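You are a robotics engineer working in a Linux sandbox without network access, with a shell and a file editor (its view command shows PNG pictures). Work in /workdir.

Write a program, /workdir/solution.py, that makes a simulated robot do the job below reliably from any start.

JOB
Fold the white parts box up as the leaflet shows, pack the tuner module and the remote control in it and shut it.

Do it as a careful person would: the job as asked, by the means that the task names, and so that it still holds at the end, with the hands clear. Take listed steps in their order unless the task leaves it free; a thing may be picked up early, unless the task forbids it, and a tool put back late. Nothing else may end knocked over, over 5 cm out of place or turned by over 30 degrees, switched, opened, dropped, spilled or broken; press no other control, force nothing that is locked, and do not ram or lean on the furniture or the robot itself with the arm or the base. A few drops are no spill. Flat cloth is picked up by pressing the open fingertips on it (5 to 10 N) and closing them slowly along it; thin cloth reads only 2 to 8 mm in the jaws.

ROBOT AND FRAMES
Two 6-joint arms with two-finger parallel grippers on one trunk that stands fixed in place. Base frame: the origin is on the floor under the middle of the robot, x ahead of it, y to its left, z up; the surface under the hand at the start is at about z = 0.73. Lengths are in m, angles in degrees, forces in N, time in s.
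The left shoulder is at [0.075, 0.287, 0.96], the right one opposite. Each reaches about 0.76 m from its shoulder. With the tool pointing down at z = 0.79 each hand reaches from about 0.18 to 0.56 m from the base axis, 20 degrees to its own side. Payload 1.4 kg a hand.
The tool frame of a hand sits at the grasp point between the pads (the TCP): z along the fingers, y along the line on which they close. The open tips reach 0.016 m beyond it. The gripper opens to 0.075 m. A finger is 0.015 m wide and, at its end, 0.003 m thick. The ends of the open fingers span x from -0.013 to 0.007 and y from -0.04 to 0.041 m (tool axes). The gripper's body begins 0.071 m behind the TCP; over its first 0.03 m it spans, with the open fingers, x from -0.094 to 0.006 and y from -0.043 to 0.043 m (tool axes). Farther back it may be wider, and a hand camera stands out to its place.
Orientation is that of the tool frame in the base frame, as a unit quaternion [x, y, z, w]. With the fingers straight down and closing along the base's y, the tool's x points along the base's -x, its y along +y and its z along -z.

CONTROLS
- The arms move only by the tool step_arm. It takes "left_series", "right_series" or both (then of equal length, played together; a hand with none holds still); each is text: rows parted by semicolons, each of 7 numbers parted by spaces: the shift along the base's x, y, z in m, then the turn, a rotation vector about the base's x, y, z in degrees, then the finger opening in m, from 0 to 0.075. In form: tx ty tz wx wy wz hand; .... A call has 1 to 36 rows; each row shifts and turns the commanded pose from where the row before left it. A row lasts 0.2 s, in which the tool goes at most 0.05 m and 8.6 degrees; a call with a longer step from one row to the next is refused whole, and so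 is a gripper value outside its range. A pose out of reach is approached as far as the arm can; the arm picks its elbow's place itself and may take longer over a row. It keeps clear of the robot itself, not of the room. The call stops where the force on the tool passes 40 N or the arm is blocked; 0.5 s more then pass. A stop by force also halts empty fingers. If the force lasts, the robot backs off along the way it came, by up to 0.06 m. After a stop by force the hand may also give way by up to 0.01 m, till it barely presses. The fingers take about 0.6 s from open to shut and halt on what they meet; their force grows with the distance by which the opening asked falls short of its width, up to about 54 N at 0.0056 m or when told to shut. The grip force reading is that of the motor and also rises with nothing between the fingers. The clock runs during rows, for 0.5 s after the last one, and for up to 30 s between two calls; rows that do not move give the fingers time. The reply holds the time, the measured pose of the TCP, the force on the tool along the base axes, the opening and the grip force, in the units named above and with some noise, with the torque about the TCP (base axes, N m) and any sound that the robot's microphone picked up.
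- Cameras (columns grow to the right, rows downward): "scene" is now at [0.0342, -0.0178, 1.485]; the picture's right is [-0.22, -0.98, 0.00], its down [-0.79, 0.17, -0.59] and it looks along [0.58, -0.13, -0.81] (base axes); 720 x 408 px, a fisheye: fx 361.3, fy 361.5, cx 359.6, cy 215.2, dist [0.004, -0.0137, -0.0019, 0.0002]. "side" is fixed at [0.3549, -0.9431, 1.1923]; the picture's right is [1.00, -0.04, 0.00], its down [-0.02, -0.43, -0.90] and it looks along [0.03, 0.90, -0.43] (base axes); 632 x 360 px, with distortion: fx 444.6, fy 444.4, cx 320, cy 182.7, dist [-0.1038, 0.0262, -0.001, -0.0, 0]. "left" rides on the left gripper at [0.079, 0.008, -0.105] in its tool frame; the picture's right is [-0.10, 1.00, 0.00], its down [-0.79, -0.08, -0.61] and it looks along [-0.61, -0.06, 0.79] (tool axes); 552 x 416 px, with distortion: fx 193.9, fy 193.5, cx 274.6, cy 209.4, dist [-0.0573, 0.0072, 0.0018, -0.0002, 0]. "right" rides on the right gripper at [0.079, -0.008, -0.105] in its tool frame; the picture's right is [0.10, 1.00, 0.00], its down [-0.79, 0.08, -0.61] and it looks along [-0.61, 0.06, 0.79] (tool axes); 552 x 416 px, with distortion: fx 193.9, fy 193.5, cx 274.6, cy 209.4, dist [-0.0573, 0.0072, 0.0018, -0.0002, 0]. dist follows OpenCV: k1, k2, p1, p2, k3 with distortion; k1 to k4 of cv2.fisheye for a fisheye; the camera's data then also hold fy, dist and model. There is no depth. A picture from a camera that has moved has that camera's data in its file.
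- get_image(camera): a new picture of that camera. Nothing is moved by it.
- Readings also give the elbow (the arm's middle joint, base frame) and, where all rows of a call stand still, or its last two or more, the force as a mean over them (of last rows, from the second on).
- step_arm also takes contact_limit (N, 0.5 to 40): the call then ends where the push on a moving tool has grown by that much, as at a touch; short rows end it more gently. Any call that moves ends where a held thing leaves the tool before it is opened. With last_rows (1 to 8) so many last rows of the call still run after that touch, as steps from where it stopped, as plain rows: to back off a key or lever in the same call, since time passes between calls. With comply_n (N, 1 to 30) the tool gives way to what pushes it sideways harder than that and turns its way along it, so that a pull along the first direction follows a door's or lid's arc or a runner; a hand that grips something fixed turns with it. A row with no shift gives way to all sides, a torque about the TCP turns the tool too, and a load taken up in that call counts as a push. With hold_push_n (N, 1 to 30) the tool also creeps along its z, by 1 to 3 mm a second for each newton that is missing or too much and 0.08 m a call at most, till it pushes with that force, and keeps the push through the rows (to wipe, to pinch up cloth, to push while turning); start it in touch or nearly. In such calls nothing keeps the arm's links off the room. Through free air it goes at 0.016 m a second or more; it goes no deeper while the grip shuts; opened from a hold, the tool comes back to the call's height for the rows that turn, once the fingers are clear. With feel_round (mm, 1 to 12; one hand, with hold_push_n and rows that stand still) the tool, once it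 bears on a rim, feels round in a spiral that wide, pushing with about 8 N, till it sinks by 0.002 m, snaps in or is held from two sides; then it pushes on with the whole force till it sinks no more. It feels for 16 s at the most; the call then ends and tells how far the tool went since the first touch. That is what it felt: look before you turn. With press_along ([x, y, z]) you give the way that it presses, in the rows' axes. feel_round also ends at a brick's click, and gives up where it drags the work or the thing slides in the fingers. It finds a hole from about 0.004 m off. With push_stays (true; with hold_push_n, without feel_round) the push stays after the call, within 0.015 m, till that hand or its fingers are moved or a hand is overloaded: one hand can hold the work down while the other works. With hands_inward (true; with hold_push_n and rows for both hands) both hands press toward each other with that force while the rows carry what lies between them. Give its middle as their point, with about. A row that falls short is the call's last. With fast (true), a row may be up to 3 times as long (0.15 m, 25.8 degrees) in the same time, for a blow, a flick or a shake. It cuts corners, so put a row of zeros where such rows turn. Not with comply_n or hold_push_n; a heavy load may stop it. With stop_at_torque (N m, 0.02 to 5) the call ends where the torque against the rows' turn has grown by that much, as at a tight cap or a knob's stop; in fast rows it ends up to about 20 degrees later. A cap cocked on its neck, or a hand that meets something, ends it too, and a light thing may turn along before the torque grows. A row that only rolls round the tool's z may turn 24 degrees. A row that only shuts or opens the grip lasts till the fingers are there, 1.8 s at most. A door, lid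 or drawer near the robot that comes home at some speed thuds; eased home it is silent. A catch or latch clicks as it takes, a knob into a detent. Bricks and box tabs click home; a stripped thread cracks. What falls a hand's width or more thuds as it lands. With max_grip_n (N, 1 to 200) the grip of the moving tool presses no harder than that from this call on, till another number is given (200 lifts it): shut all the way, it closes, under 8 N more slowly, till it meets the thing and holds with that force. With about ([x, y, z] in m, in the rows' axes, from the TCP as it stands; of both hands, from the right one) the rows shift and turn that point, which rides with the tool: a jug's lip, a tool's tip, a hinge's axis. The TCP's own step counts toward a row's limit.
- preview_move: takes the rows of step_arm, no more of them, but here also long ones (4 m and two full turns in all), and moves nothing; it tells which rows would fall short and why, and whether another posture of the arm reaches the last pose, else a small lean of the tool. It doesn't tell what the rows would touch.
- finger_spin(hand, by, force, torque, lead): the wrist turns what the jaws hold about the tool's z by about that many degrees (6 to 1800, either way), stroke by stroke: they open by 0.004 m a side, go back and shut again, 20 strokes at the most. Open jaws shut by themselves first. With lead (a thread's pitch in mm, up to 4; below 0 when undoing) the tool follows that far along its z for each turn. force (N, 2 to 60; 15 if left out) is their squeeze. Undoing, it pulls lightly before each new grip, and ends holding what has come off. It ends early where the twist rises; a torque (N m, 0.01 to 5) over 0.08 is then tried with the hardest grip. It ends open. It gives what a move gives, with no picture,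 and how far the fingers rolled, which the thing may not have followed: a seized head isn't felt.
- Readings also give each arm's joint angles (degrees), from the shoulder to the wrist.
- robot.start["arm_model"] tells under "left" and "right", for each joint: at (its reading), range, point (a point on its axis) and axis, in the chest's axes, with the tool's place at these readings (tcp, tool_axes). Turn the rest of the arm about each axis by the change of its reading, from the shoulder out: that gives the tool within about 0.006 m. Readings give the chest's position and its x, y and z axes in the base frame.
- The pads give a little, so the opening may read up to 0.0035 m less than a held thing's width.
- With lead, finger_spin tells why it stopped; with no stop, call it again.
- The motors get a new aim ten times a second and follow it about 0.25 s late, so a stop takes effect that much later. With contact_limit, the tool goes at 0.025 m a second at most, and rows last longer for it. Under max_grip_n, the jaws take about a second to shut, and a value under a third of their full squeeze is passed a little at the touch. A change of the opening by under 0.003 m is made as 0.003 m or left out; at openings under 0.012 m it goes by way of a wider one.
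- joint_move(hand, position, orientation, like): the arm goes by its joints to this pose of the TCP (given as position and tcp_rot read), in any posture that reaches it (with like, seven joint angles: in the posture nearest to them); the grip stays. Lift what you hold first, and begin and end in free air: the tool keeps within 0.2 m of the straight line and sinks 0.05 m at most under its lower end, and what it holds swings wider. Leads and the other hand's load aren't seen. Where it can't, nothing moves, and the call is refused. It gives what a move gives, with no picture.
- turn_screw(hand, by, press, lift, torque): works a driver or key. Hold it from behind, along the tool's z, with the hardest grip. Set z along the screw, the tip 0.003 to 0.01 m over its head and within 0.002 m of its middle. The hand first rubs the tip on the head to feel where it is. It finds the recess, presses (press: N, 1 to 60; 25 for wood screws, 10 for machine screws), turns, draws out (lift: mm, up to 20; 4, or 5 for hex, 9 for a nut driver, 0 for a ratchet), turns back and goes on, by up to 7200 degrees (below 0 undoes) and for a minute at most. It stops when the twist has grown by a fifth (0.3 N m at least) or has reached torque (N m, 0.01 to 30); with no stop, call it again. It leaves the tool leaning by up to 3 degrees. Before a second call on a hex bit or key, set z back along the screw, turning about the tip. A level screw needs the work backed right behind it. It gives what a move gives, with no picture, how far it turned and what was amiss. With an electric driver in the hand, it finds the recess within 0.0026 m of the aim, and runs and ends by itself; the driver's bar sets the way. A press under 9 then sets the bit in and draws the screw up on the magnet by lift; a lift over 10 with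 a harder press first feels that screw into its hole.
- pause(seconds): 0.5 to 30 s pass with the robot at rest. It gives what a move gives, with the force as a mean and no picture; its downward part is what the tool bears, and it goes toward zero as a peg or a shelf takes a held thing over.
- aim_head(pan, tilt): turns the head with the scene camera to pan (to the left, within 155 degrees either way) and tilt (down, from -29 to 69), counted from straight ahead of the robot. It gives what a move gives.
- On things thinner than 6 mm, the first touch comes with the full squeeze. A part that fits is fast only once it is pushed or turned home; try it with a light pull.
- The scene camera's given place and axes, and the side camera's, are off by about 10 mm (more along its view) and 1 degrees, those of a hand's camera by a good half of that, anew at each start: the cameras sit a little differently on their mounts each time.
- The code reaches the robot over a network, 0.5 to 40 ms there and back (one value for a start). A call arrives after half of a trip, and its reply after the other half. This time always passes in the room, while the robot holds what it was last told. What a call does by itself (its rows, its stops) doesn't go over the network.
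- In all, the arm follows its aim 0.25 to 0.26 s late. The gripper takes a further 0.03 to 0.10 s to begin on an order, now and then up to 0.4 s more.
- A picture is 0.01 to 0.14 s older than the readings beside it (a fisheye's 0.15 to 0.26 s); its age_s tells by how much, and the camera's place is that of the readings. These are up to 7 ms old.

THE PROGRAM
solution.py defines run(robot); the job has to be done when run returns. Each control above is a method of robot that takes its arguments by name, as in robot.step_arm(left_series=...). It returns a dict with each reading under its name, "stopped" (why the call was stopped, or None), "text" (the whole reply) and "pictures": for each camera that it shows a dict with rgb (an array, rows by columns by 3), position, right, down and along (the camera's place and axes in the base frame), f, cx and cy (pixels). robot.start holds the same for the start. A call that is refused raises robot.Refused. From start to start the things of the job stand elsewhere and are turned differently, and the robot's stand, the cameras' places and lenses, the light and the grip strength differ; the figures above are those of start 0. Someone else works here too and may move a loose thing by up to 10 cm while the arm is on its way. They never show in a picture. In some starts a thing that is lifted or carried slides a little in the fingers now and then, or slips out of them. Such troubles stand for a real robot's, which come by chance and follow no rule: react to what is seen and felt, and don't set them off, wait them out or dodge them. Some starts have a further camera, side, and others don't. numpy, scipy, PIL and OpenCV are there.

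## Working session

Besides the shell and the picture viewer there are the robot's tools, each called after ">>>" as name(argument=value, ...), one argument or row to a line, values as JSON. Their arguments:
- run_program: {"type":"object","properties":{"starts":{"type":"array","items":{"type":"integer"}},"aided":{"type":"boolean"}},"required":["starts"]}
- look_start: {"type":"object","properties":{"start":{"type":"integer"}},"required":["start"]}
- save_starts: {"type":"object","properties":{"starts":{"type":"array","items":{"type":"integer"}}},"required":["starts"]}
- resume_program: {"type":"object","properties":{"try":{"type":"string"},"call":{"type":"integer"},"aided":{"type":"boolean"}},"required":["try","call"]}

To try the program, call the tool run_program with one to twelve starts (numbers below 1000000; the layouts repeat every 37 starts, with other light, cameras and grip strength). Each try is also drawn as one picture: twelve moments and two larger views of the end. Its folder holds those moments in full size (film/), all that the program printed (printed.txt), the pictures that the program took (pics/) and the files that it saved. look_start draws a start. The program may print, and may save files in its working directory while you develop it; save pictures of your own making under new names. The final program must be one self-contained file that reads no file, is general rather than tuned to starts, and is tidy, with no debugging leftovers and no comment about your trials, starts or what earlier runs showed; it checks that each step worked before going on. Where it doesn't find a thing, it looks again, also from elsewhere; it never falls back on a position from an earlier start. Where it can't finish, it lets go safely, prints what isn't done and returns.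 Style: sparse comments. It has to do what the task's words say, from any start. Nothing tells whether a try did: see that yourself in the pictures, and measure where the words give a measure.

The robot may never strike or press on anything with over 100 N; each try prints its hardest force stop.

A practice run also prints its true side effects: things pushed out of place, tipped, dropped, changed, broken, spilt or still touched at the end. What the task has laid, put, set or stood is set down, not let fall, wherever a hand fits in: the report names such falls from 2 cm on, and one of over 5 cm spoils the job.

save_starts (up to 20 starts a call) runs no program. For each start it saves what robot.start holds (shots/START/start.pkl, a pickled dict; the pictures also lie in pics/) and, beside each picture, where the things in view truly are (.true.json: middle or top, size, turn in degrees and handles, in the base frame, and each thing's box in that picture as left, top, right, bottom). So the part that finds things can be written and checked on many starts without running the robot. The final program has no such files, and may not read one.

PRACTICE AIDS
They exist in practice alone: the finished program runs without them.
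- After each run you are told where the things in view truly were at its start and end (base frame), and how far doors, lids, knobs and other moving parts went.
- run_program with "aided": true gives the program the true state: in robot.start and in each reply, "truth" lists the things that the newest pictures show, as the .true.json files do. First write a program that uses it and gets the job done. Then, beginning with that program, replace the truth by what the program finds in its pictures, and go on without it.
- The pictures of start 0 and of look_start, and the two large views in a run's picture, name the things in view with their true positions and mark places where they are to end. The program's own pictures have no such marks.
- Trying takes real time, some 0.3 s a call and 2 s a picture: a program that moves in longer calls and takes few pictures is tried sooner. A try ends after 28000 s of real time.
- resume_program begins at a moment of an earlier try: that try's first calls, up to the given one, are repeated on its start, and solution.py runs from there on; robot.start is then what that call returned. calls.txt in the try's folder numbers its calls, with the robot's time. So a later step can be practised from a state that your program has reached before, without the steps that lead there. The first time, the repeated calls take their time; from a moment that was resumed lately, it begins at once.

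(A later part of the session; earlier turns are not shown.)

```bash
cd /workdir && cat src/h_pack.py src/k_job.py
```

```text
# ---------------------------------------------------------------- packing

def grasping(spot, camera, tilt, opening, lean=0):
    R = rot(rot(Z * camera) @ X * lean) @ attitude(camera, camera, tilt)
    return Way(spot + Z * (2.5 + abs(sin(lean)) * opening / 2), R, TIP + X * 6 * np.sign(tilt), opening)


def taking(thing, key, opening=OPEN):
    turn, tilt, twist, off, lean = key[:5]
    return grasping(thing.p + rot(Z * (thing.yaw + turn)) @ X * off, thing.yaw + turn + twist, tilt, opening, lean)


def putting(box, thing, key, height=0.0, opening=Thing.width):
    return grasping(box.point(0, thing.place, CARD + height), box.yaw + key[5], key[1], opening)


def plan_put(rig, box, thing):
    card = box.standing()
    return best([Option(rig, hand, (turn, tilt), [putting(box, thing, (0, tilt, 0, 0, 0, turn), z, 49) for z in (0, 75)], card)
                 for hand, turn, tilt in itertools.product(HANDS, (0, 180), (20, 5, 35))])


def plan_pack(rig, box, thing):
    """The grip, and the least height at which the thing can be carried to its place."""
    options, card = [], box.standing()
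    for hand, turn, put, tilt in itertools.product(HANDS, (0, 180), (0, 180), (20, 5, 35, -10)):
        key = turn, tilt, 0, 0, 0, put
        first, last = taking(thing, key), putting(box, thing, key, 0, 49)
        ends = [first, first.moved(Z * 60), last, last.moved(Z * 60)]
        for height in (76, 120, 170, card[:, 2].max() - TABLE + 20):
            if Option(rig, hand, key, ends, card).margin > 0 or not options:
                path = through(first.moved(Z * height).but(opening=Thing.width), last.moved(Z * height))
                option = Option(rig, hand, (*key, height), ends + path[::2], card, abs(tilt - 20) / 40 + height / 100)
                load = [way.p + rot(Z * azimuth(way.R[:, 0])) @ X * t for way in path for t in np.linspace(-0.5, 0.5, 6) * (thing.length - 30)]
                option.limit((cdist(np.add(load, Z * 14), card).min() - 23) / 6)
                options.append(option)
    return best(options)


def plan_fetch(rig, box, thing):
    """A grip on a thing that is too far or too awkward to pack, and a nearer place to slide it to."""
    options, card = [], box.cloud()
    for hand, turn, tilt, twist, off, lean in itertools.product(
            HANDS, (0, 180), (20, 35, 45, -10), (0, -20, 20, -35, 35), (0, thing.length / 2 - 20), (0, -8, 8)):
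        first = taking(thing, (turn, tilt, twist, off, lean))
        cost = abs(tilt - 20) / 100 + abs(twist) / 70 + off / 150 + abs(lean) / 20
        options.append(Option(rig, hand, (turn, tilt, twist, off, lean), [first, first.moved(Z * 35)], card, cost))
    margin, option = best(options)
    hand, first = option.hand, taking(thing, option.key, Thing.width)
    home, goals = vec(400, 330 if hand == 'left' else -330, TABLE), []
    for way, length, turn in itertools.product(range(0, 360, 30), (25, 60, 100, 140), (0, -25, 25)):
        last = first.moved(rot(Z * way) @ X * length).but(R=rot(Z * turn) @ first.R)
        path = line(first, last, 4)
        load = np.array([w.p + rot(Z * azimuth(w.R[:, 0])) @ X * (option.key[3] + t * thing.length) for w in path for t in (-0.4, 0, 0.4)])
        goal = Option(rig, hand, (way, length, turn), path, card, norm(last.p - home) / 50 + abs(wrap(azimuth(last.R[:, 0]) - 180)) / 60)
        goal.limit(0.4, (rig.table.room(load) - 25) / 15, (cdist(load, card) - 30) / 15, (load[:, 0] - rig.table.edge - 25) / 15)
        goals.append(goal)
    room, goal = best(goals)
    return min(margin, room), option, goal


def sight(rig, thing, shot, centre, span):
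    name, picture, q, balls = shot
    found = thing.seek(rig.belief.camera(name, picture, q), rig.box, balls, rig.table.edge, centre, span)
    note_thing(rig, thing, name, found)  #D
    return found


def locate(rig, thing):
    """Looks for a thing all over the table, from one viewpoint after another."""
    for pan, name in ((0, 'scene'), (None, 'left'), (None, 'right'), (None, 'scene'), (30, 'scene'), (-30, 'scene')):
        rig.park() if pan is None else rig.stand_back(pan)
        if sight(rig, thing, rig.shot(name), vec(450, 0, TABLE), 680):
            return
    raise Trouble(f'the {thing.name} was not found')


def take(rig, thing, option):
    """Grips a thing, looking again and again on the way down. Gives up if it no longer lies as planned."""
    hand, key, arm, planned = option.hand, option.key, rig.arms[option.hand], copy.copy(thing)
    rig.park(other(hand))
    rig.travel({hand: taking(thing, key).moved(Z * 75)})
    for span, lower in ((130, 32), (130, 24), (40, None)):
        rig.rest(hand)
        last = thing.p
        if not sight(rig, thing, rig.shot(hand), thing.p, span):
            raise Trouble(f'the {thing.name} is not where it was')
        if norm(thing.p - planned.p) > 50 or abs(thing.yaw - planned.yaw) > 20 or lower is None and norm(thing.p - last) > 25:
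            rig.go(hand, arm.way.moved(Z * max(TABLE + 75 - arm.way.p[2], 0)))
            return False
        way = taking(thing, key)
        if lower == 32:
            rig.go(hand, way.moved(Z * 60), way.moved(Z * lower))
        elif lower:
            rig.go(hand, way.moved(Z * lower), way.moved(Z * 8), way, way.but(force=-Z * 3), way.but(force=-Z * 6))
            here = arm.here()
            note(rig, hand, 'touched')  #D
            finger = Y * OPEN / 2 * -np.sign(here.R[2, 1])
            rig.belief.touch(hand, arm.q, here.tip + finger, TABLE)
            here = arm.here()
            rig.go(hand, here, here.moved(Z * 4))
    rig.go(hand, way.moved(Z * 1), way)
    rig.play({hand: [taking(thing, key, 0.0)] * 7}, max_grip_n=30)
    note(rig, hand, 'grasped')  #D
    if not 12 < arm.width < 50:
        raise Trouble(f'the grip missed the {thing.name}')
    rig.carrying = hand, arm.way
    return True


def set_down(rig, hand, way, opening):
    width = rig.arms[hand].width
    rig.go(hand, way.moved(Z * 4), way, way.but(force=-Z * 4))
    note(rig, hand, 'put')  #D
    held, rig.carrying, free = rig.arms[hand].width > 12, None, way.but(opening=min(max(opening, width + 7), OPEN))
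    rig.play({hand: [free] * 3 + line(free, free.moved(Z * 80), 5)}, max_grip_n=200)
    return held


def fetch(rig, thing):
    margin, option, goal = plan_fetch(rig, rig.box, thing)
    note(rig, None, 'FETCH', option.hand, option.key, goal.key, round(margin, 2))  #D
    if margin < 0:
        raise Trouble(f'the {thing.name} is out of reach')
    if take(rig, thing, option):
        (way, length, turn), first = goal.key, rig.arms[option.hand].way
        last = first.moved(rot(Z * way) @ X * length).but(R=rot(Z * turn) @ first.R)
        rig.play({option.hand: line(first, last, 10)})
        set_down(rig, option.hand, last, OPEN)
        thing.yaw = azimuth(-last.R[:, 0])
        thing.p = (last.p + rot(Z * thing.yaw) @ X * -option.key[3]) * (1, 1, 0) + Z * TABLE
        if not sight(rig, thing, rig.shot(option.hand), thing.p, 80):
            raise Trouble(f'the {thing.name} is not where it was put')


def pack(rig, thing, _):
    rig.table.things = [other for other in rig.table.things if other is not thing]
    for _ in range(5):
        margin, option = plan_pack(rig, rig.box, thing)
        note(rig, None, 'PACK', option.hand, option.key, round(margin, 2))  #D
        if margin < 0.15:
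            fetch(rig, thing)
        elif take(rig, thing, option):
            break
    else:
        raise Trouble(f'the {thing.name} could not be taken')
    hand, key, height = option.hand, option.key, option.key[6]

    def over(height):
        return putting(rig.box, thing, key, height, 0.0)
    rig.go(hand, rig.arms[hand].way.moved(Z * height), over(height), over(76))
    rig.look(hand)
    if rig.arms[hand].width < 12:
        raise Trouble(f'the {thing.name} slipped out')
    rig.go(hand, over(70), over(25))
    thing.packed = set_down(rig, hand, over(0), 0)
    rig.park(hand)
    note(rig, None, 'packed', thing.packed, fmt((vec(*D.things[thing.name]['centre']) * 1000 - Shape(*D.pose, {}).origin) @ Shape(*D.pose, {}).axes))  #D


# ---------------------------------------------------------------- the job

class Step:
    """Its planner and its moves, the angles that it usually leaves, and the least sum of these that will do."""

    def __init__(self, name, planner, moves, subject=(), usual=None, least=0, need=0.35):
        self.name, self.planner, self.moves, self.subject = name, planner, moves, subject
        self.usual, self.least, self.need = usual or {}, least, need

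    def plan(self, rig, box):
        return self.planner(rig, box, *self.subject)

    def done(self, rig):
        if not self.usual:
            return self.subject[0].packed
        return sum(rig.box.angles[name] for name in self.usual) >= self.least


def stages(first, things):
    """The leaflet's steps, in groups that can be done with the box at one place."""
    def raising_steps(name, usual, least):
        return [Step(f'bend up the {name}', plan_fold, fold, [name], {name: 62}, 50),
                Step(f'crease the {name}', plan_press, press_over, [name], {name: usual}, least)]
    second = other(first)
    ears = [Step(f'fold in the {side} {end} ear', plan_ear, fold_ear, [f'{side} {end} ear'], {f'{side} {end} ear': 90}, EARS[end][0] - 2)
            for side in (first, second) for end in ('front', 'back')]
    return [raising_steps(first + ' side', 87, 80),
            [*raising_steps(second + ' side', 87, 80), *ears,
             Step('bend the top of the front wall', plan_fold, fold, ['top'], {'top': 8, 'inner': 8}, 8),
             Step('roll the front wall over the ears', plan_roll, roll_front, (), {'front': 90, 'top': 82, 'inner': 98}, 255)],
            [*raising_steps(first + ' wing', 100, 88), *raising_steps(second + ' wing', 100, 88),
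             Step('bend up the flap', plan_fold, fold, ['flap'], {'flap': 45}, 38)],
            [Step('lift the lid', plan_lift, lift_lid, (), {'back': 16, 'lid': 15}, 20, 0.3),
             Step('raise the back wall', plan_raise, raise_back, (), {'back': 46}, 34, 0.12)],
            [*(Step(f'pack the {thing.name}', plan_put, pack, [thing]) for thing in things),
             Step('shut the lid', plan_lid, shut_lid, (), {'back': 88, 'lid': 92}, 174)]]


def find_box(rig, efforts):
    for pan in (0, 15, -15):
        rig.stand_back(pan)
        shot = rig.shot('scene')
        if rig.glance(shot, efforts, least=0.5):
            return shot
    raise Trouble('the box was not found')


def survey(rig, things):
    shot = find_box(rig, ANYWHERE)
    rig.park()
    for hand in HANDS:
        rig.glance(rig.shot(hand), least=0.55)
    rig.table = Table(rig.belief.camera(*shot[:3]), rig.box, shot[3])
    rig.belief.table = rig.table.edge, rig.table.foot
    note(rig, None, 'table', rig.belief.table)  #D
    for thing in things:
        if not sight(rig, thing, shot, vec(450, 0, TABLE), 680):
            locate(rig, thing)
        rig.table.single_out(thing)


def let_go(rig):
    """Sets down what is carried, takes the load off both hands and draws them clear, the holding one last."""
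    if rig.carrying:
        (hand, way), rig.carrying = rig.carrying, None
        if rig.arms[hand].width > 12:
            rig.travel({hand: way.moved(Z * 30)})
            set_down(rig, hand, way, OPEN)
    for hand in sorted(HANDS, key=lambda hand: -rig.arms[hand].way.force[2]):
        arm = rig.arms[hand]
        here = arm.here().at(TIP).but(opening=min(arm.width + 20, OPEN) if arm.width > 1.5 else 0.0)
        for away in (-here.R[:, 2] * 80, Z * 80, Z * 30) if here.p[2] < rig.box.cloud()[:, 2].max() + 70 else ():
            try:
                rig.play({hand: [here] * 3 + through(here, here.moved(Z * 5), here.moved(Z * 5 + away))}, max_grip_n=200)
                break
            except Trouble:
                here = arm.here().at(TIP)
        rig.rest(hand)
    for hand in HANDS:
        rig.park(hand)


def recover(rig, step):
    """Lets go, and sees afresh how things stand."""
    let_go(rig)
    for name in step.usual:
        rig.belief.expect(name, rig.box.angles[name], 25)
    find_box(rig, FAR)
    for name in step.usual:
        rig.belief.expect(name, rig.box.angles[name], 7)
    if not step.usual:
        locate(rig, *step.subject)


def perform(rig, steps, eager):
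    step, rig.failed = steps[0], set()
    for _ in range(5):
        if step.done(rig):
            return
        options = []
        try:
            options = arrange(rig, steps, eager)
            step.moves(rig, *step.subject, *options)
        except Trouble as trouble:
            print(f'Trying again to {step.name}: {trouble}.')
            recover(rig, step)
        rig.failed |= {(option.hand, option.key) for option in options[:1]}
    if not step.done(rig):
        raise Trouble(f'it failed to {step.name}')


def run(robot):
    rig, left = Rig(robot), ['the whole job']
    rig = begin(robot)  #D
    things = [Thing('tuner module', 70, False, -19), Thing('remote control', 120, True, 32)]
    try:
        survey(rig, things)
        first = max(HANDS, key=lambda side: plan_fold(rig, rig.box, side + ' side')[1].worth)
        rig.first, rig.things = first, things  #D
        groups = stages(first, things)
        left = [step.name for group in groups for step in group]
        for group in groups:
            for k in range(len(group)):
                perform(rig, group[k:], k == 0 and group is not groups[0])
                left.pop(0)
        rig.park()
        print('The box is folded, packed and shut.')
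    except Trouble as trouble:
        print(f'Stopped, as {trouble}. Not done: {", ".join(left)}.')
        try:
            let_go(rig)
        except Trouble as trouble:
            print(f'The hands may not be clear: {trouble}.')
    note(rig, None, 'END', {short(n): v for n, v in D.angles.items()}, 'real %.0f cpu %.0f' % (time.time() - D.t0, time.process_time()))  #D
```

```bash
cd /workdir && cat src/c_see.py src/cb_table.py
```

```text
# ---------------------------------------------------------------- seeing

class Camera:
    def __init__(self, picture):
        self.rgb = np.asarray(picture['rgb'])
        self.develop()
        self.p = vec(*picture['position']) * 1000
        self.R = self.square([picture[k] for k in ('right', 'down', 'along')])
        self.f, self.centre = vec(picture['f'], picture.get('fy', picture['f'])), vec(picture['cx'], picture['cy'])
        self.k = vec(*picture.get('dist', [0] * 5))
        self.fisheye = picture.get('model') == 'fisheye'

    def develop(self):
        self.red, green, self.blue = cv2.split(cv2.GaussianBlur(self.rgb.astype(np.float32), (0, 0), 0.7))
        self.grey = (self.red + green + self.blue) / 3
        self.light = np.log(self.grey + 8)
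        self.warmth = (self.red - self.blue) / (self.red + self.blue + 10)

    @staticmethod
    def square(axes):
        u, _, v = np.linalg.svd(np.array(axes, float).T)
        return u @ v

    def placed(self, p, R):
        cam = copy.copy(self)
        cam.p, cam.R = p, R
        return cam

    def shifted(self, x):
        return self.placed(self.p + self.R @ x[:3], self.R @ rot(x[3:]))

    def project(self, points):
        x, y, z = np.moveaxis((points - self.p) @ self.R, -1, 0)
        k = self.k
        if self.fisheye:
            r = np.hypot(x, y) + 1e-9
            t = np.arctan2(r, z)
            scale = t * np.polyval([*k[3::-1], 1], t * t) / r
            u, v = x * scale, y * scale
        else:
            z = np.maximum(z, 0.1)
            x, y = x / z, y / z
            r = np.minimum(x * x + y * y, 5.0)
            scale = 1 + r * (k[0] + r * (k[1] + r * k[4]))
            u = x * scale + 2 * k[2] * x * y + k[3] * (r + 2 * x * x)
            v = y * scale + k[2] * (r + 2 * y * y) + 2 * k[3] * x * y
        return np.stack([u, v], -1) * self.f + self.centre

    def sees(self, points, border=4):
        size = np.array(self.rgb.shape[1::-1])
        view, at = points - self.p, self.project(points)
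        ahead = view @ self.R[:, 2] > 0.35 * norm(view, axis=-1)
        return ahead & (at > border).all(-1) & (at < size - 1 - border).all(-1)

    def across(self, points, along):
        """Where edges lie in the picture, the normals there, and their pixels per mm."""
        at = self.project(points)
        t = self.project(points + along) - at
        size = norm(t, axis=-1) + 1e-9
        return at, t[:, ::-1] * (-1, 1) / size[:, None], size


def sample(image, at):
    return map_coordinates(image, [at[..., 1], at[..., 0]], order=1, mode='nearest')


def peak(slopes, scores, steps):
    i = np.clip(scores.argmax(1), 1, slopes.shape[1] - 2)
    rows = np.arange(len(i))
    a, b, c = slopes[rows, i - 1], slopes[rows, i], slopes[rows, i + 1]
    return scores[rows, i], steps[i] + 0.5 * np.clip(0.5 * (a - c) / np.minimum(a - 2 * b + c, -1e-6), -1, 1)


def hidden(eye, rays, far, balls):
    centres, found = balls[:, :3] - eye, np.zeros(len(rays), bool)
    grazing = np.sqrt(np.maximum(dot(centres, centres) - balls[:, 3] ** 2, 0))
    for i in range(0, len(rays), 4000):
        along = rays[i:i + 4000] @ centres.T
        found[i:i + 4000] = ((along > grazing) & (along < far[i:i + 4000, None])).any(1)
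    return found


def fit_mount(picture, hand):
    """The pose of a hand's camera in its tool frame, from the edges of the open fingers."""
    s = 1 if hand == 'left' else -1
    axes = [(-0.0975 * s, 0.9952, 0), (-0.787, -0.077 * s, -0.6121), (-0.6092, -0.0598 * s, 0.7908)]
    first = Camera(picture).placed(vec(79.4, s * 7.8, -104.9), Camera.square(axes))
    corners = np.array([(7.14, 18.78, -42), (6.15, 7.48, -12.32), (6.15, 2.74, 14.46), (6.15, 0, 14.46),
                        (-6.12, 0, 14.46), (-34.49, 0.78, -20)]) + Y * OPEN / 2
    spread = (np.linspace(0.1, 0.9, 12), np.linspace(0.15, 0.85, 10), [0.5] * 3, (0.35, 0.5, 0.65),
              np.linspace(0.1, 0.9, 12))
    edges = [((a + (b - a) * t) * (1, side, 1), side * (b - a) * (1, side, 1) / 100)
             for side in (1, -1) for a, b, ts in zip(corners, corners[1:], spread) for t in ts]
    points, along = map(np.array, zip(*edges))
    grey = first.grey
    soft = np.log(cv2.GaussianBlur(grey, (0, 0), 1.2) + 5)
    normals = first.across(points, along)[1]
    lateral = np.arange(-18, 18.1, 1.5)
    shifts = np.array(list(itertools.product(lateral, lateral, np.arange(-27, 27.1, 3))))
    at = first.project(points - (shifts @ first.R.T)[:, None])
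    scores = np.clip(sample(soft, at + 2.5 * normals) - sample(soft, at - 2.5 * normals), -0.3, 0.6).mean(1)
    x, sigma = np.r_[shifts[scores.argmax()], ZERO], np.repeat((6, 0.55), 3)
    for reach in (3, 2, 2):
        at, normals, _ = first.shifted(x).across(points, along)
        steps = np.arange(-reach - 1, reach + 1.01, 0.5)
        profile = sample(grey, at[:, None] + normals[:, None] * steps[:, None])
        slopes = profile[:, 2:] - profile[:, :-2]
        strength, offset = peak(slopes, slopes, steps[1:-1])
        seen, ok = at + normals * offset[:, None], strength > 6

        def misfit(x):
            return np.r_[dot(first.shifted(x).project(points) - seen, normals)[ok], x / sigma * 0.5]
        x = least_squares(misfit, x, loss='cauchy', f_scale=0.5, x_scale=sigma).x
    cam = first.shifted(x)
    return cam.p, cam.R


class Outline:
    """The edges of the white faces that a camera should see: against brown, or faintly against other faces."""

    def __init__(self, cam, shape, balls, table, skip=()):
        points, face = shape.on(RIM_PANEL, RIM), shape.R[RIM_PANEL, :, 2]
        out = np.einsum('nij,nj->ni', shape.R[RIM_PANEL], RIM_OUT)
        face = face * np.sign(dot(cam.p - points, face))[:, None]
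        points = points + face * CARD / 2
        far = norm(points - cam.p, axis=1)
        rays = (points - cam.p) / far[:, None]
        along = np.cross(face, out)
        beside = np.cross(rays, along)
        beside *= (np.sign(dot(beside, out)) / (norm(beside, axis=1) + 1e-9))[:, None]
        pixel = far / cam.f[0]
        i = np.flatnonzero(cam.sees(points) & (-dot(rays, face) * 40 > 4 * pixel) & (abs(dot(rays, along)) < 0.95))
        i = i[~hidden(cam.p, rays[i], far[i], balls) & ~np.isin(RIM_PANEL[i], [NAMES.index(name) for name in skip])]
        probes = rays[i] + beside[i] * vec(-2.5, 1, 4)[:, None, None] / cam.f[0]
        hits = shape.hits(cam.p, probes.reshape(-1, 3)).reshape(len(NAMES), 3, -1)
        hits[RIM_PANEL[i], :, np.arange(len(i))] = np.inf
        inside, close, outside = hits.min(0)
        ground = points[i, 0] + rays[i, 0] * (points[i, 2] - TABLE) / np.maximum(-rays[i, 2], 1e-6)
        free, shaded = np.isinf(close) & np.isinf(outside), (face[i, 2] < 0.3) & (dot(face, shape.R[RIM_PANEL, :, 2])[i] < 0)
        brown = free & (rays[i, 2] < -0.15) & (ground > table[0]) & (ground < table[1]) & (face[i, 2] > -0.3)
        brown |= RIM_CUT[i] & (-dot(rays[i], out[i]) * CARD > 2.2 * pixel[i])
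        faint = RIM_CUT[i] & np.isfinite(outside) & (abs(dot(shape.R[hits[:, 2].argmin(0), :, 2], face[i])) < 0.8)
        faint |= free & (points[i, 2] > TABLE + 8)
        brown &= ~(shaded & (points[i, 2] < TABLE + 8))
        keep = (np.minimum(inside, close) > far[i] - 3) & (brown | faint)
        i, self.brown = i[keep], brown[keep]
        self.points, self.panel, self.pixel = points[i], RIM_PANEL[i], pixel[i]
        self.at, normals, size = cam.across(self.points, along[i])
        self.normals = normals * np.sign(dot(normals, cam.project(self.points + beside[i]) - self.at))[:, None]
        self.weight = np.minimum(size * 6 / 5, 1) * np.where(self.brown, 1, 0.6)

    def contrast(self, cam, at, reach):
        """From -0.5 to 1, how much the picture looks like these edges at these places."""
        step = self.normals * np.reshape(reach, (-1, 1))
        warmer = (sample(cam.warmth, at + step) - sample(cam.warmth, at - step)) / 0.15
        inner, middle, outer = (sample(cam.light, at + step * t) for t in (-1, 0.3, 1))
        change = np.maximum(abs(outer - inner), np.minimum(inner, outer) - middle) / 0.15
        return np.clip(np.where(self.brown, warmer, change), -0.5, 1)

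    def measure(self, cam, reach):
        """How far out from each place the edge lies in the picture, and whether it was found."""
        steps = np.arange(-reach - 3, reach + 3.01, 0.5)
        at = self.at[:, None] + self.normals[:, None] * steps[:, None]
        red, blue, warmth, light = (sample(image, at) for image in (cam.red, cam.blue, cam.warmth, cam.light))
        browner = np.maximum(blue[:, :-2] - blue[:, 2:], 0.8 * (red[:, 2:] - red[:, :-2]))[:, 5:-5]
        slopes = np.where(self.brown[:, None], browner, 120 * abs(light[:, :-2] - light[:, 2:])[:, 5:-5])
        fits = np.where(self.brown[:, None], warmth[:, 9:-3] - warmth[:, 1:-11] > 0.05, reach <= 5)
        strength, offset = peak(slopes, slopes * fits, steps[6:-6])
        return offset + 0.28 * self.brown, (strength > 4) & (abs(offset) < reach)


SLOTS = {'left': slice(0, 6), 'right': slice(6, 12), 'scene': slice(12, 18), 'box': slice(18, 21)}
CREASES = slice(21, None)
DRIFT = vec(0.2, 0.2, 0.25, 0.45, 0.35, 0.35)
# Ways to fit a picture: how far the box may have moved, the grids to search, the reaches of the edge search.
NEAR = ((0, (), (8, 5, 3, 2)), (4, ((15, 4, 3),), (5, 3, 2)), (8, (), (30, 20, 12, 6, 3, 2)),
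        (16, ((40, 8, 6), (8, 3, 2)), (14, 8, 5, 3, 2)))
FAR = (*NEAR[:2], NEAR[3], (60, ((120, 30, 12), (18, 8, 5), (6, 3, 2)), (8, 5, 3, 2)))
ANYWHERE = [(100, ((span, 180, step), (24, 12, 6), (8, 3, 2)), (8, 5, 3, 2)) for span, step in ((165, 15), (220, 11))]


class Belief:
    """A Kalman filter over the errors of the joint readings and of the scene camera, the box's place
    and the angles of its creases."""

    def __init__(self, mounts):
        self.mounts, self.table = mounts, (180.0, 570.0)
        sigma = np.r_[[1, 1.5, 2, 2.5, 2, 2] * 2, 8, 8, 15, 1, 1, 1, 100, 100, 90, [0.3] * (len(NAMES) - 1)]
        self.x, self.P = np.zeros(len(sigma)), np.diag(sigma ** 2)
        self.x[SLOTS['box']] = 420, 60, 180

    def shape(self, x=None):
        x = self.x if x is None else x
        return Shape(*x[SLOTS['box']], dict(zip(NAMES[1:], x[CREASES])))

    def doubt(self, slot, sigma):
        i = np.arange(len(self.x))[slot]
        self.P[i, i] += np.square(sigma)

    def expect(self, name, angle, sigma):
        i = CREASES.start + NAMES.index(name) - 1
        self.P[i], self.P[:, i] = 0, 0
        self.x[i], self.P[i, i] = angle, sigma ** 2

    def camera(self, name, cam, q, x=None):
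        error = (self.x if x is None else x)[SLOTS[name]]
        if name == 'scene':
            return cam.shifted(error)
        (p, R), (place, turn) = forward(name, q + error), self.mounts[name]
        return cam.placed(p + R @ place, R @ turn)

    def search(self, cam, balls, skip, x, span, turn, step):
        """The best place of the box on a grid about its supposed one."""
        shape = self.shape(x)
        edge = Outline(cam, shape, balls, self.table, skip)
        line = np.arange(-(span // step), span // step + 1) * step
        shifts = np.array(list(itertools.product(line, line, [0])))
        normals, best = edge.normals, (-np.inf, None)
        for yaw in np.arange(-(turn // (step * 0.4)), turn // (step * 0.4) + 1) * step * 0.4:
            points = (edge.points - shape.origin) @ rot(Z * yaw).T + shape.origin
            if turn > 20:
                edge.normals = normals @ rot(Z * yaw)[:2, :2]
            reach = np.clip(0.9 * step / edge.pixel, 2, 12)
            scores = edge.contrast(cam, cam.project(points + shifts[:, None]), reach) @ edge.weight
            scores = scores / (edge.weight.sum() + 1) - 0.03 * (norm(shifts, axis=1) / span) ** 2
            if scores.max() > best[0]:
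                best = scores.max(), (*shifts[scores.argmax(), :2], yaw)
        x[SLOTS['box']] += best[1]

    def scan(self, cam, balls, x, i):
        """The best angle of one crease, which may be far from the expected one."""
        mean, sigma = self.x[i], self.P[i, i] ** 0.5
        angles, scores = np.arange(0, min(mean + 3 * sigma, 130), 2.5), []
        for x[i] in angles:
            edge = Outline(cam, self.shape(x), balls, self.table)
            reach = np.clip(1.6 / edge.pixel, 1.5, 3)
            scores.append((edge.contrast(cam, edge.at, reach) - 0.4) @ edge.weight)
        x[i] = angles[np.argmax(scores - np.minimum(0.5 * ((angles - mean) / sigma) ** 2, 4))]

    def slopes(self, name, cam, q, x, edge):
        shape = self.shape(x)
        pull = np.stack([dot(cam.project(edge.points + d * 0.1) - edge.at, edge.normals) for d in (X, Y, Z)], 1) * 10

        def turning(centres, axes):
            return np.radians(dot(np.cross(axes, edge.points[:, None] - centres), pull[:, None]))
        J = np.zeros((len(pull), len(x)))
        J[:, SLOTS['box']] = np.c_[pull[:, :2], turning(shape.origin[None], Z[None])]
        pivots, axes = (np.array([PANELS[n][k] for n in NAMES[1:]]) for k in (1, 2))
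        panels = np.arange(1, len(NAMES))
        J[:, CREASES] = turning(shape.on(panels, pivots), np.einsum('nij,nj->ni', shape.R[1:], axes)) * HANGS[edge.panel]
        if name == 'scene':
            J[:, SLOTS[name]] = -np.c_[pull @ cam.R, turning(cam.p[None], cam.R.T)]
        else:
            J[:, SLOTS[name]] = -turning(*chain(name, q + x[SLOTS[name]])[:2])
        return J

    def refine(self, name, raw, q, balls, skip, x, reaches, moved):
        prior = self.P.copy()
        prior[SLOTS['box'], SLOTS['box']] += np.diag(vec(moved, moved, moved / 3) ** 2)
        prior = np.linalg.inv(prior)
        for reach in reaches:
            cam = self.camera(name, raw, q, x)
            edge = Outline(cam, self.shape(x), balls, self.table, skip)
            offset, found = edge.measure(cam, reach)
            J, dx = self.slopes(name, cam, q, x, edge), np.zeros(len(x))
            for _ in range(5):
                misfit = offset - J @ dx
                w = found * edge.weight / (1 + (misfit / max(0.6, reach / 4)) ** 2) / 1.5 ** 2
                information = prior + J.T * w @ J
                dx = np.linalg.solve(information, J.T @ (w * offset) + prior @ (self.x - x))
            x = x + dx
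        good = edge.weight[found & (abs(misfit) < 1.2)].sum()
        return good / (edge.weight.sum() + 15), x, np.linalg.inv(information), moved

    def update(self, name, raw, q, balls, efforts=NEAR, least=0.45):
        """Takes in a picture, unless too small a share of the box's edges is found in it."""
        if name in HANDS:
            self.doubt(SLOTS[name], DRIFT)
        self.doubt(CREASES, np.where(self.x[CREASES] > 5, 0.7, 0.05))
        loose = {i: panel for i, panel in enumerate(NAMES[1:], CREASES.start) if self.P[i, i] > 6.5 ** 2}
        skip, tries, before = [child for panel in loose.values() for child in family(panel)], [], self.x.copy()
        for moved, grids, reaches in efforts:
            x = self.x.copy()
            for grid in grids:
                self.search(self.camera(name, raw, q), balls, skip, x, *grid)
            tries.append(self.refine(name, raw, q, balls, skip, x, reaches, moved))
            if tries[-1][0] > 0.7:
                break
        self.share, x, P, moved = max(tries, key=lambda t: t[0] - 0.01 * t[3] ** 0.5)
        if loose:
            for i in list(loose) * min(len(loose), 2):
                self.scan(self.camera(name, raw, q, x), balls, x, i)
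            self.x[list(loose)] = x[list(loose)]
            self.share, x, P, _ = self.refine(name, raw, q, balls, (), x, (4, 3, 2), moved)
        self.x, self.P = (x, P) if self.share > least else (before, self.P)
        return self.share > least

    def touch(self, hand, q, tip, height):
        """Takes in that a fingertip rests on something of known height."""
        self.doubt(SLOTS[hand], 2 * DRIFT)
        q, slope = q + self.x[SLOTS[hand]], np.zeros(len(self.x))
        slope[SLOTS[hand]] = np.radians(jacobian(hand, q, tip)[2])
        (p, R), gain = forward(hand, q), self.P @ slope / (slope @ self.P @ slope + 1)
        self.x, self.P = self.x + gain * (height - (p + R @ tip)[2]), self.P - np.outer(gain, slope @ self.P)


class TopView:
    """A picture laid out on a level square: how grey and how light each place is, beside the wood."""

    def __init__(self, cam, shape, balls, centre, span, step):
        line = np.arange(-span, span + 1, step)
        self.step, self.points = step, centre + np.stack(np.meshgrid(line, line, [0], indexing='ij'), -1)[:, :, 0]
        points, size = self.points.reshape(-1, 3), (len(line), len(line))
        far = norm(points - cam.p, axis=1)
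        rays, at = (points - cam.p) / far[:, None], cam.project(self.points)
        self.seen = (cam.sees(points) & ~hidden(cam.p, rays, far, balls)).reshape(size)
        hits = shape.hits(cam.p, rays)
        self.floor = self.seen & (np.isfinite(hits[0]) & (hits.argmin(0) == 0)).reshape(size)
        self.bare = self.seen & (self.distances(np.isfinite(hits.min(0)).reshape(size)) > 5)
        warmth, light = sample(cam.warmth, at), sample(cam.light, at)
        wood = self.bare & (warmth > np.percentile(warmth[self.seen], 80) - 0.08) if self.seen.any() else self.seen
        wood = wood if wood.any() else np.ones(size, bool)
        self.grey = np.clip((np.median(warmth[wood]) - warmth - 0.04) / 0.12, 0, 1)
        self.light = light - np.median(light[wood])

    def distances(self, mask):
        return cv2.distanceTransform(np.uint8(~mask), cv2.DIST_L2, 5).clip(0, 1000) * self.step

    def mean_light(self, weight, radius):
        light, weight = (cv2.GaussianBlur(np.float32(image), (0, 0), radius / self.step) for image in (self.light * weight, weight))
        return light / (weight + 1e-3)

    def lookup(self, image, points):
        return sample(image, ((points - self.points[0, 0]) / self.step)[..., 1::-1])


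class Thing:
    """Something to pack, and the Y of its place in the box. Its yaw is that of its long axis."""
    width = 42.0

    def __init__(self, name, length, dark, place):
        self.name, self.length, self.dark, self.place = name, length, dark, place
        self.p, self.yaw, self.packed = None, 0.0, False

    def corners(self, yaw):
        return np.array(list(itertools.product((-self.length / 2, self.length / 2), (-21, 21), [0]))) @ rot(Z * yaw).T

    def distance(self, points):
        local = abs((points - self.p - Z * 8) @ rot(Z * self.yaw)) - (self.length / 2 + 6, 21, 9)
        return norm(np.maximum(local, 0), axis=-1)

    def match(self, view, cam, like, unlike, yaws):
        """The best fit of the silhouette: its score, place and yaw."""
        look = view.points.mean((0, 1)) - cam.p
        lean, half = look / -look[2] * 8, int(95 / view.step)
        found = []
        for yaw in yaws:
            corners = (np.r_[self.corners(yaw) + lean, self.corners(yaw) - lean][:, 1::-1] / view.step + half) * 16
            inside = np.zeros((2 * half + 1,) * 2, np.uint8)
            cv2.fillConvexPoly(inside, cv2.convexHull(np.int32(corners.round())), 1, cv2.LINE_8, 4)
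            ring = (view.distances(inside > 0) <= 14) & (inside == 0)
            good, bad = (cv2.filter2D(np.float32(image), -1, np.float32(mask / mask.sum()))[half:-half, half:-half]
                         for image, mask in ((like, inside), (unlike, ring)))
            i, j = np.unravel_index((good - bad).argmax(), good.shape)
            found.append((good[i, j] - bad[i, j], view.points[i + half, j + half] * (1, 1, 0) + Z * TABLE, yaw))
        return max(found, key=lambda f: f[0])

    def seek(self, cam, shape, balls, edge, centre, span):
        """Looks for the thing on the table about this place, and keeps what it finds."""
        yaws = np.arange(0, 180, 7.5)
        for span, step in ((span, 4), (24, 1.5)):
            view = TopView(cam, shape, balls, centre + Z * 8, span + 96, step)
            plain = view.bare & (view.points[..., 0] > edge - 10)
            dark = np.clip((view.mean_light(plain * (1 - view.grey), 35) - view.mean_light(plain * view.grey, 14)) / 0.3, 0, 1)
            like = plain * view.grey * (1 - 0.35 * abs(dark - self.dark))
            self.score, centre, yaw = self.match(view, cam, like, np.where(plain, view.grey, 0.4), yaws)
            yaws = yaw + np.arange(-12, 12.1, 1.5)
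        if self.score > 0.5:
            self.p, self.yaw = centre, self.yaw + wrap(2 * (yaw - self.yaw)) / 2
        return self.score > 0.5


class Table:
    """Its front edge, how far each place is from tall things and from any clutter, and the things lying on it."""

    def __init__(self, cam, shape, balls):
        view = self.view = TopView(cam, shape, balls, vec(450, 0, TABLE), 750, 5)
        xs, ys = view.points[:, 0, 0], view.points[0, :, 1]
        strip = abs(ys) < 380
        light = np.array([np.median(row[bare]) if bare.sum() > 20 else 0 for row, bare in zip(view.light[:, strip], view.bare[:, strip])])
        drops = (light[:-3] < light[3:] - 0.2) & (light[:-3] < -0.25) & (xs[3:] < shape.origin[0] - 40)
        self.edge = max(xs[:-3][drops], default=180) + 5
        strange = view.bare & (view.grey > 0.5) & (view.points[..., 0] > self.edge + 15)
        strange = np.uint8(strange & (view.distances(view.seen & ~view.bare) > 10))
        tall = cv2.morphologyEx(strange, cv2.MORPH_OPEN, np.ones((11, 11))) > 0
        self.tall, self.small = view.distances(tall), cv2.morphologyEx(strange, cv2.MORPH_OPEN, np.ones((2, 2))) > 0
        self.clutter, self.things = view.distances(self.small), []
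        self.foot = min(view.points[tall & (abs(ys) < 250) & (xs > shape.origin[0])[:, None], 0], default=800)

    def single_out(self, thing):
        self.small &= norm(self.view.points - thing.p, axis=-1) > thing.length / 2 + 25
        self.clutter = self.view.distances(self.small)
        self.things.append(thing)

    def room(self, points):
        """How far points are from all that stands or lies here. The tall things lean back."""
        height = points[:, 2] - TABLE
        return np.min([self.view.lookup(self.tall, points - np.outer(height, X * 0.35)),
                       np.maximum(self.view.lookup(self.clutter, points), height - 45),
                       *(thing.distance(points) for thing in self.things)], 0)
```

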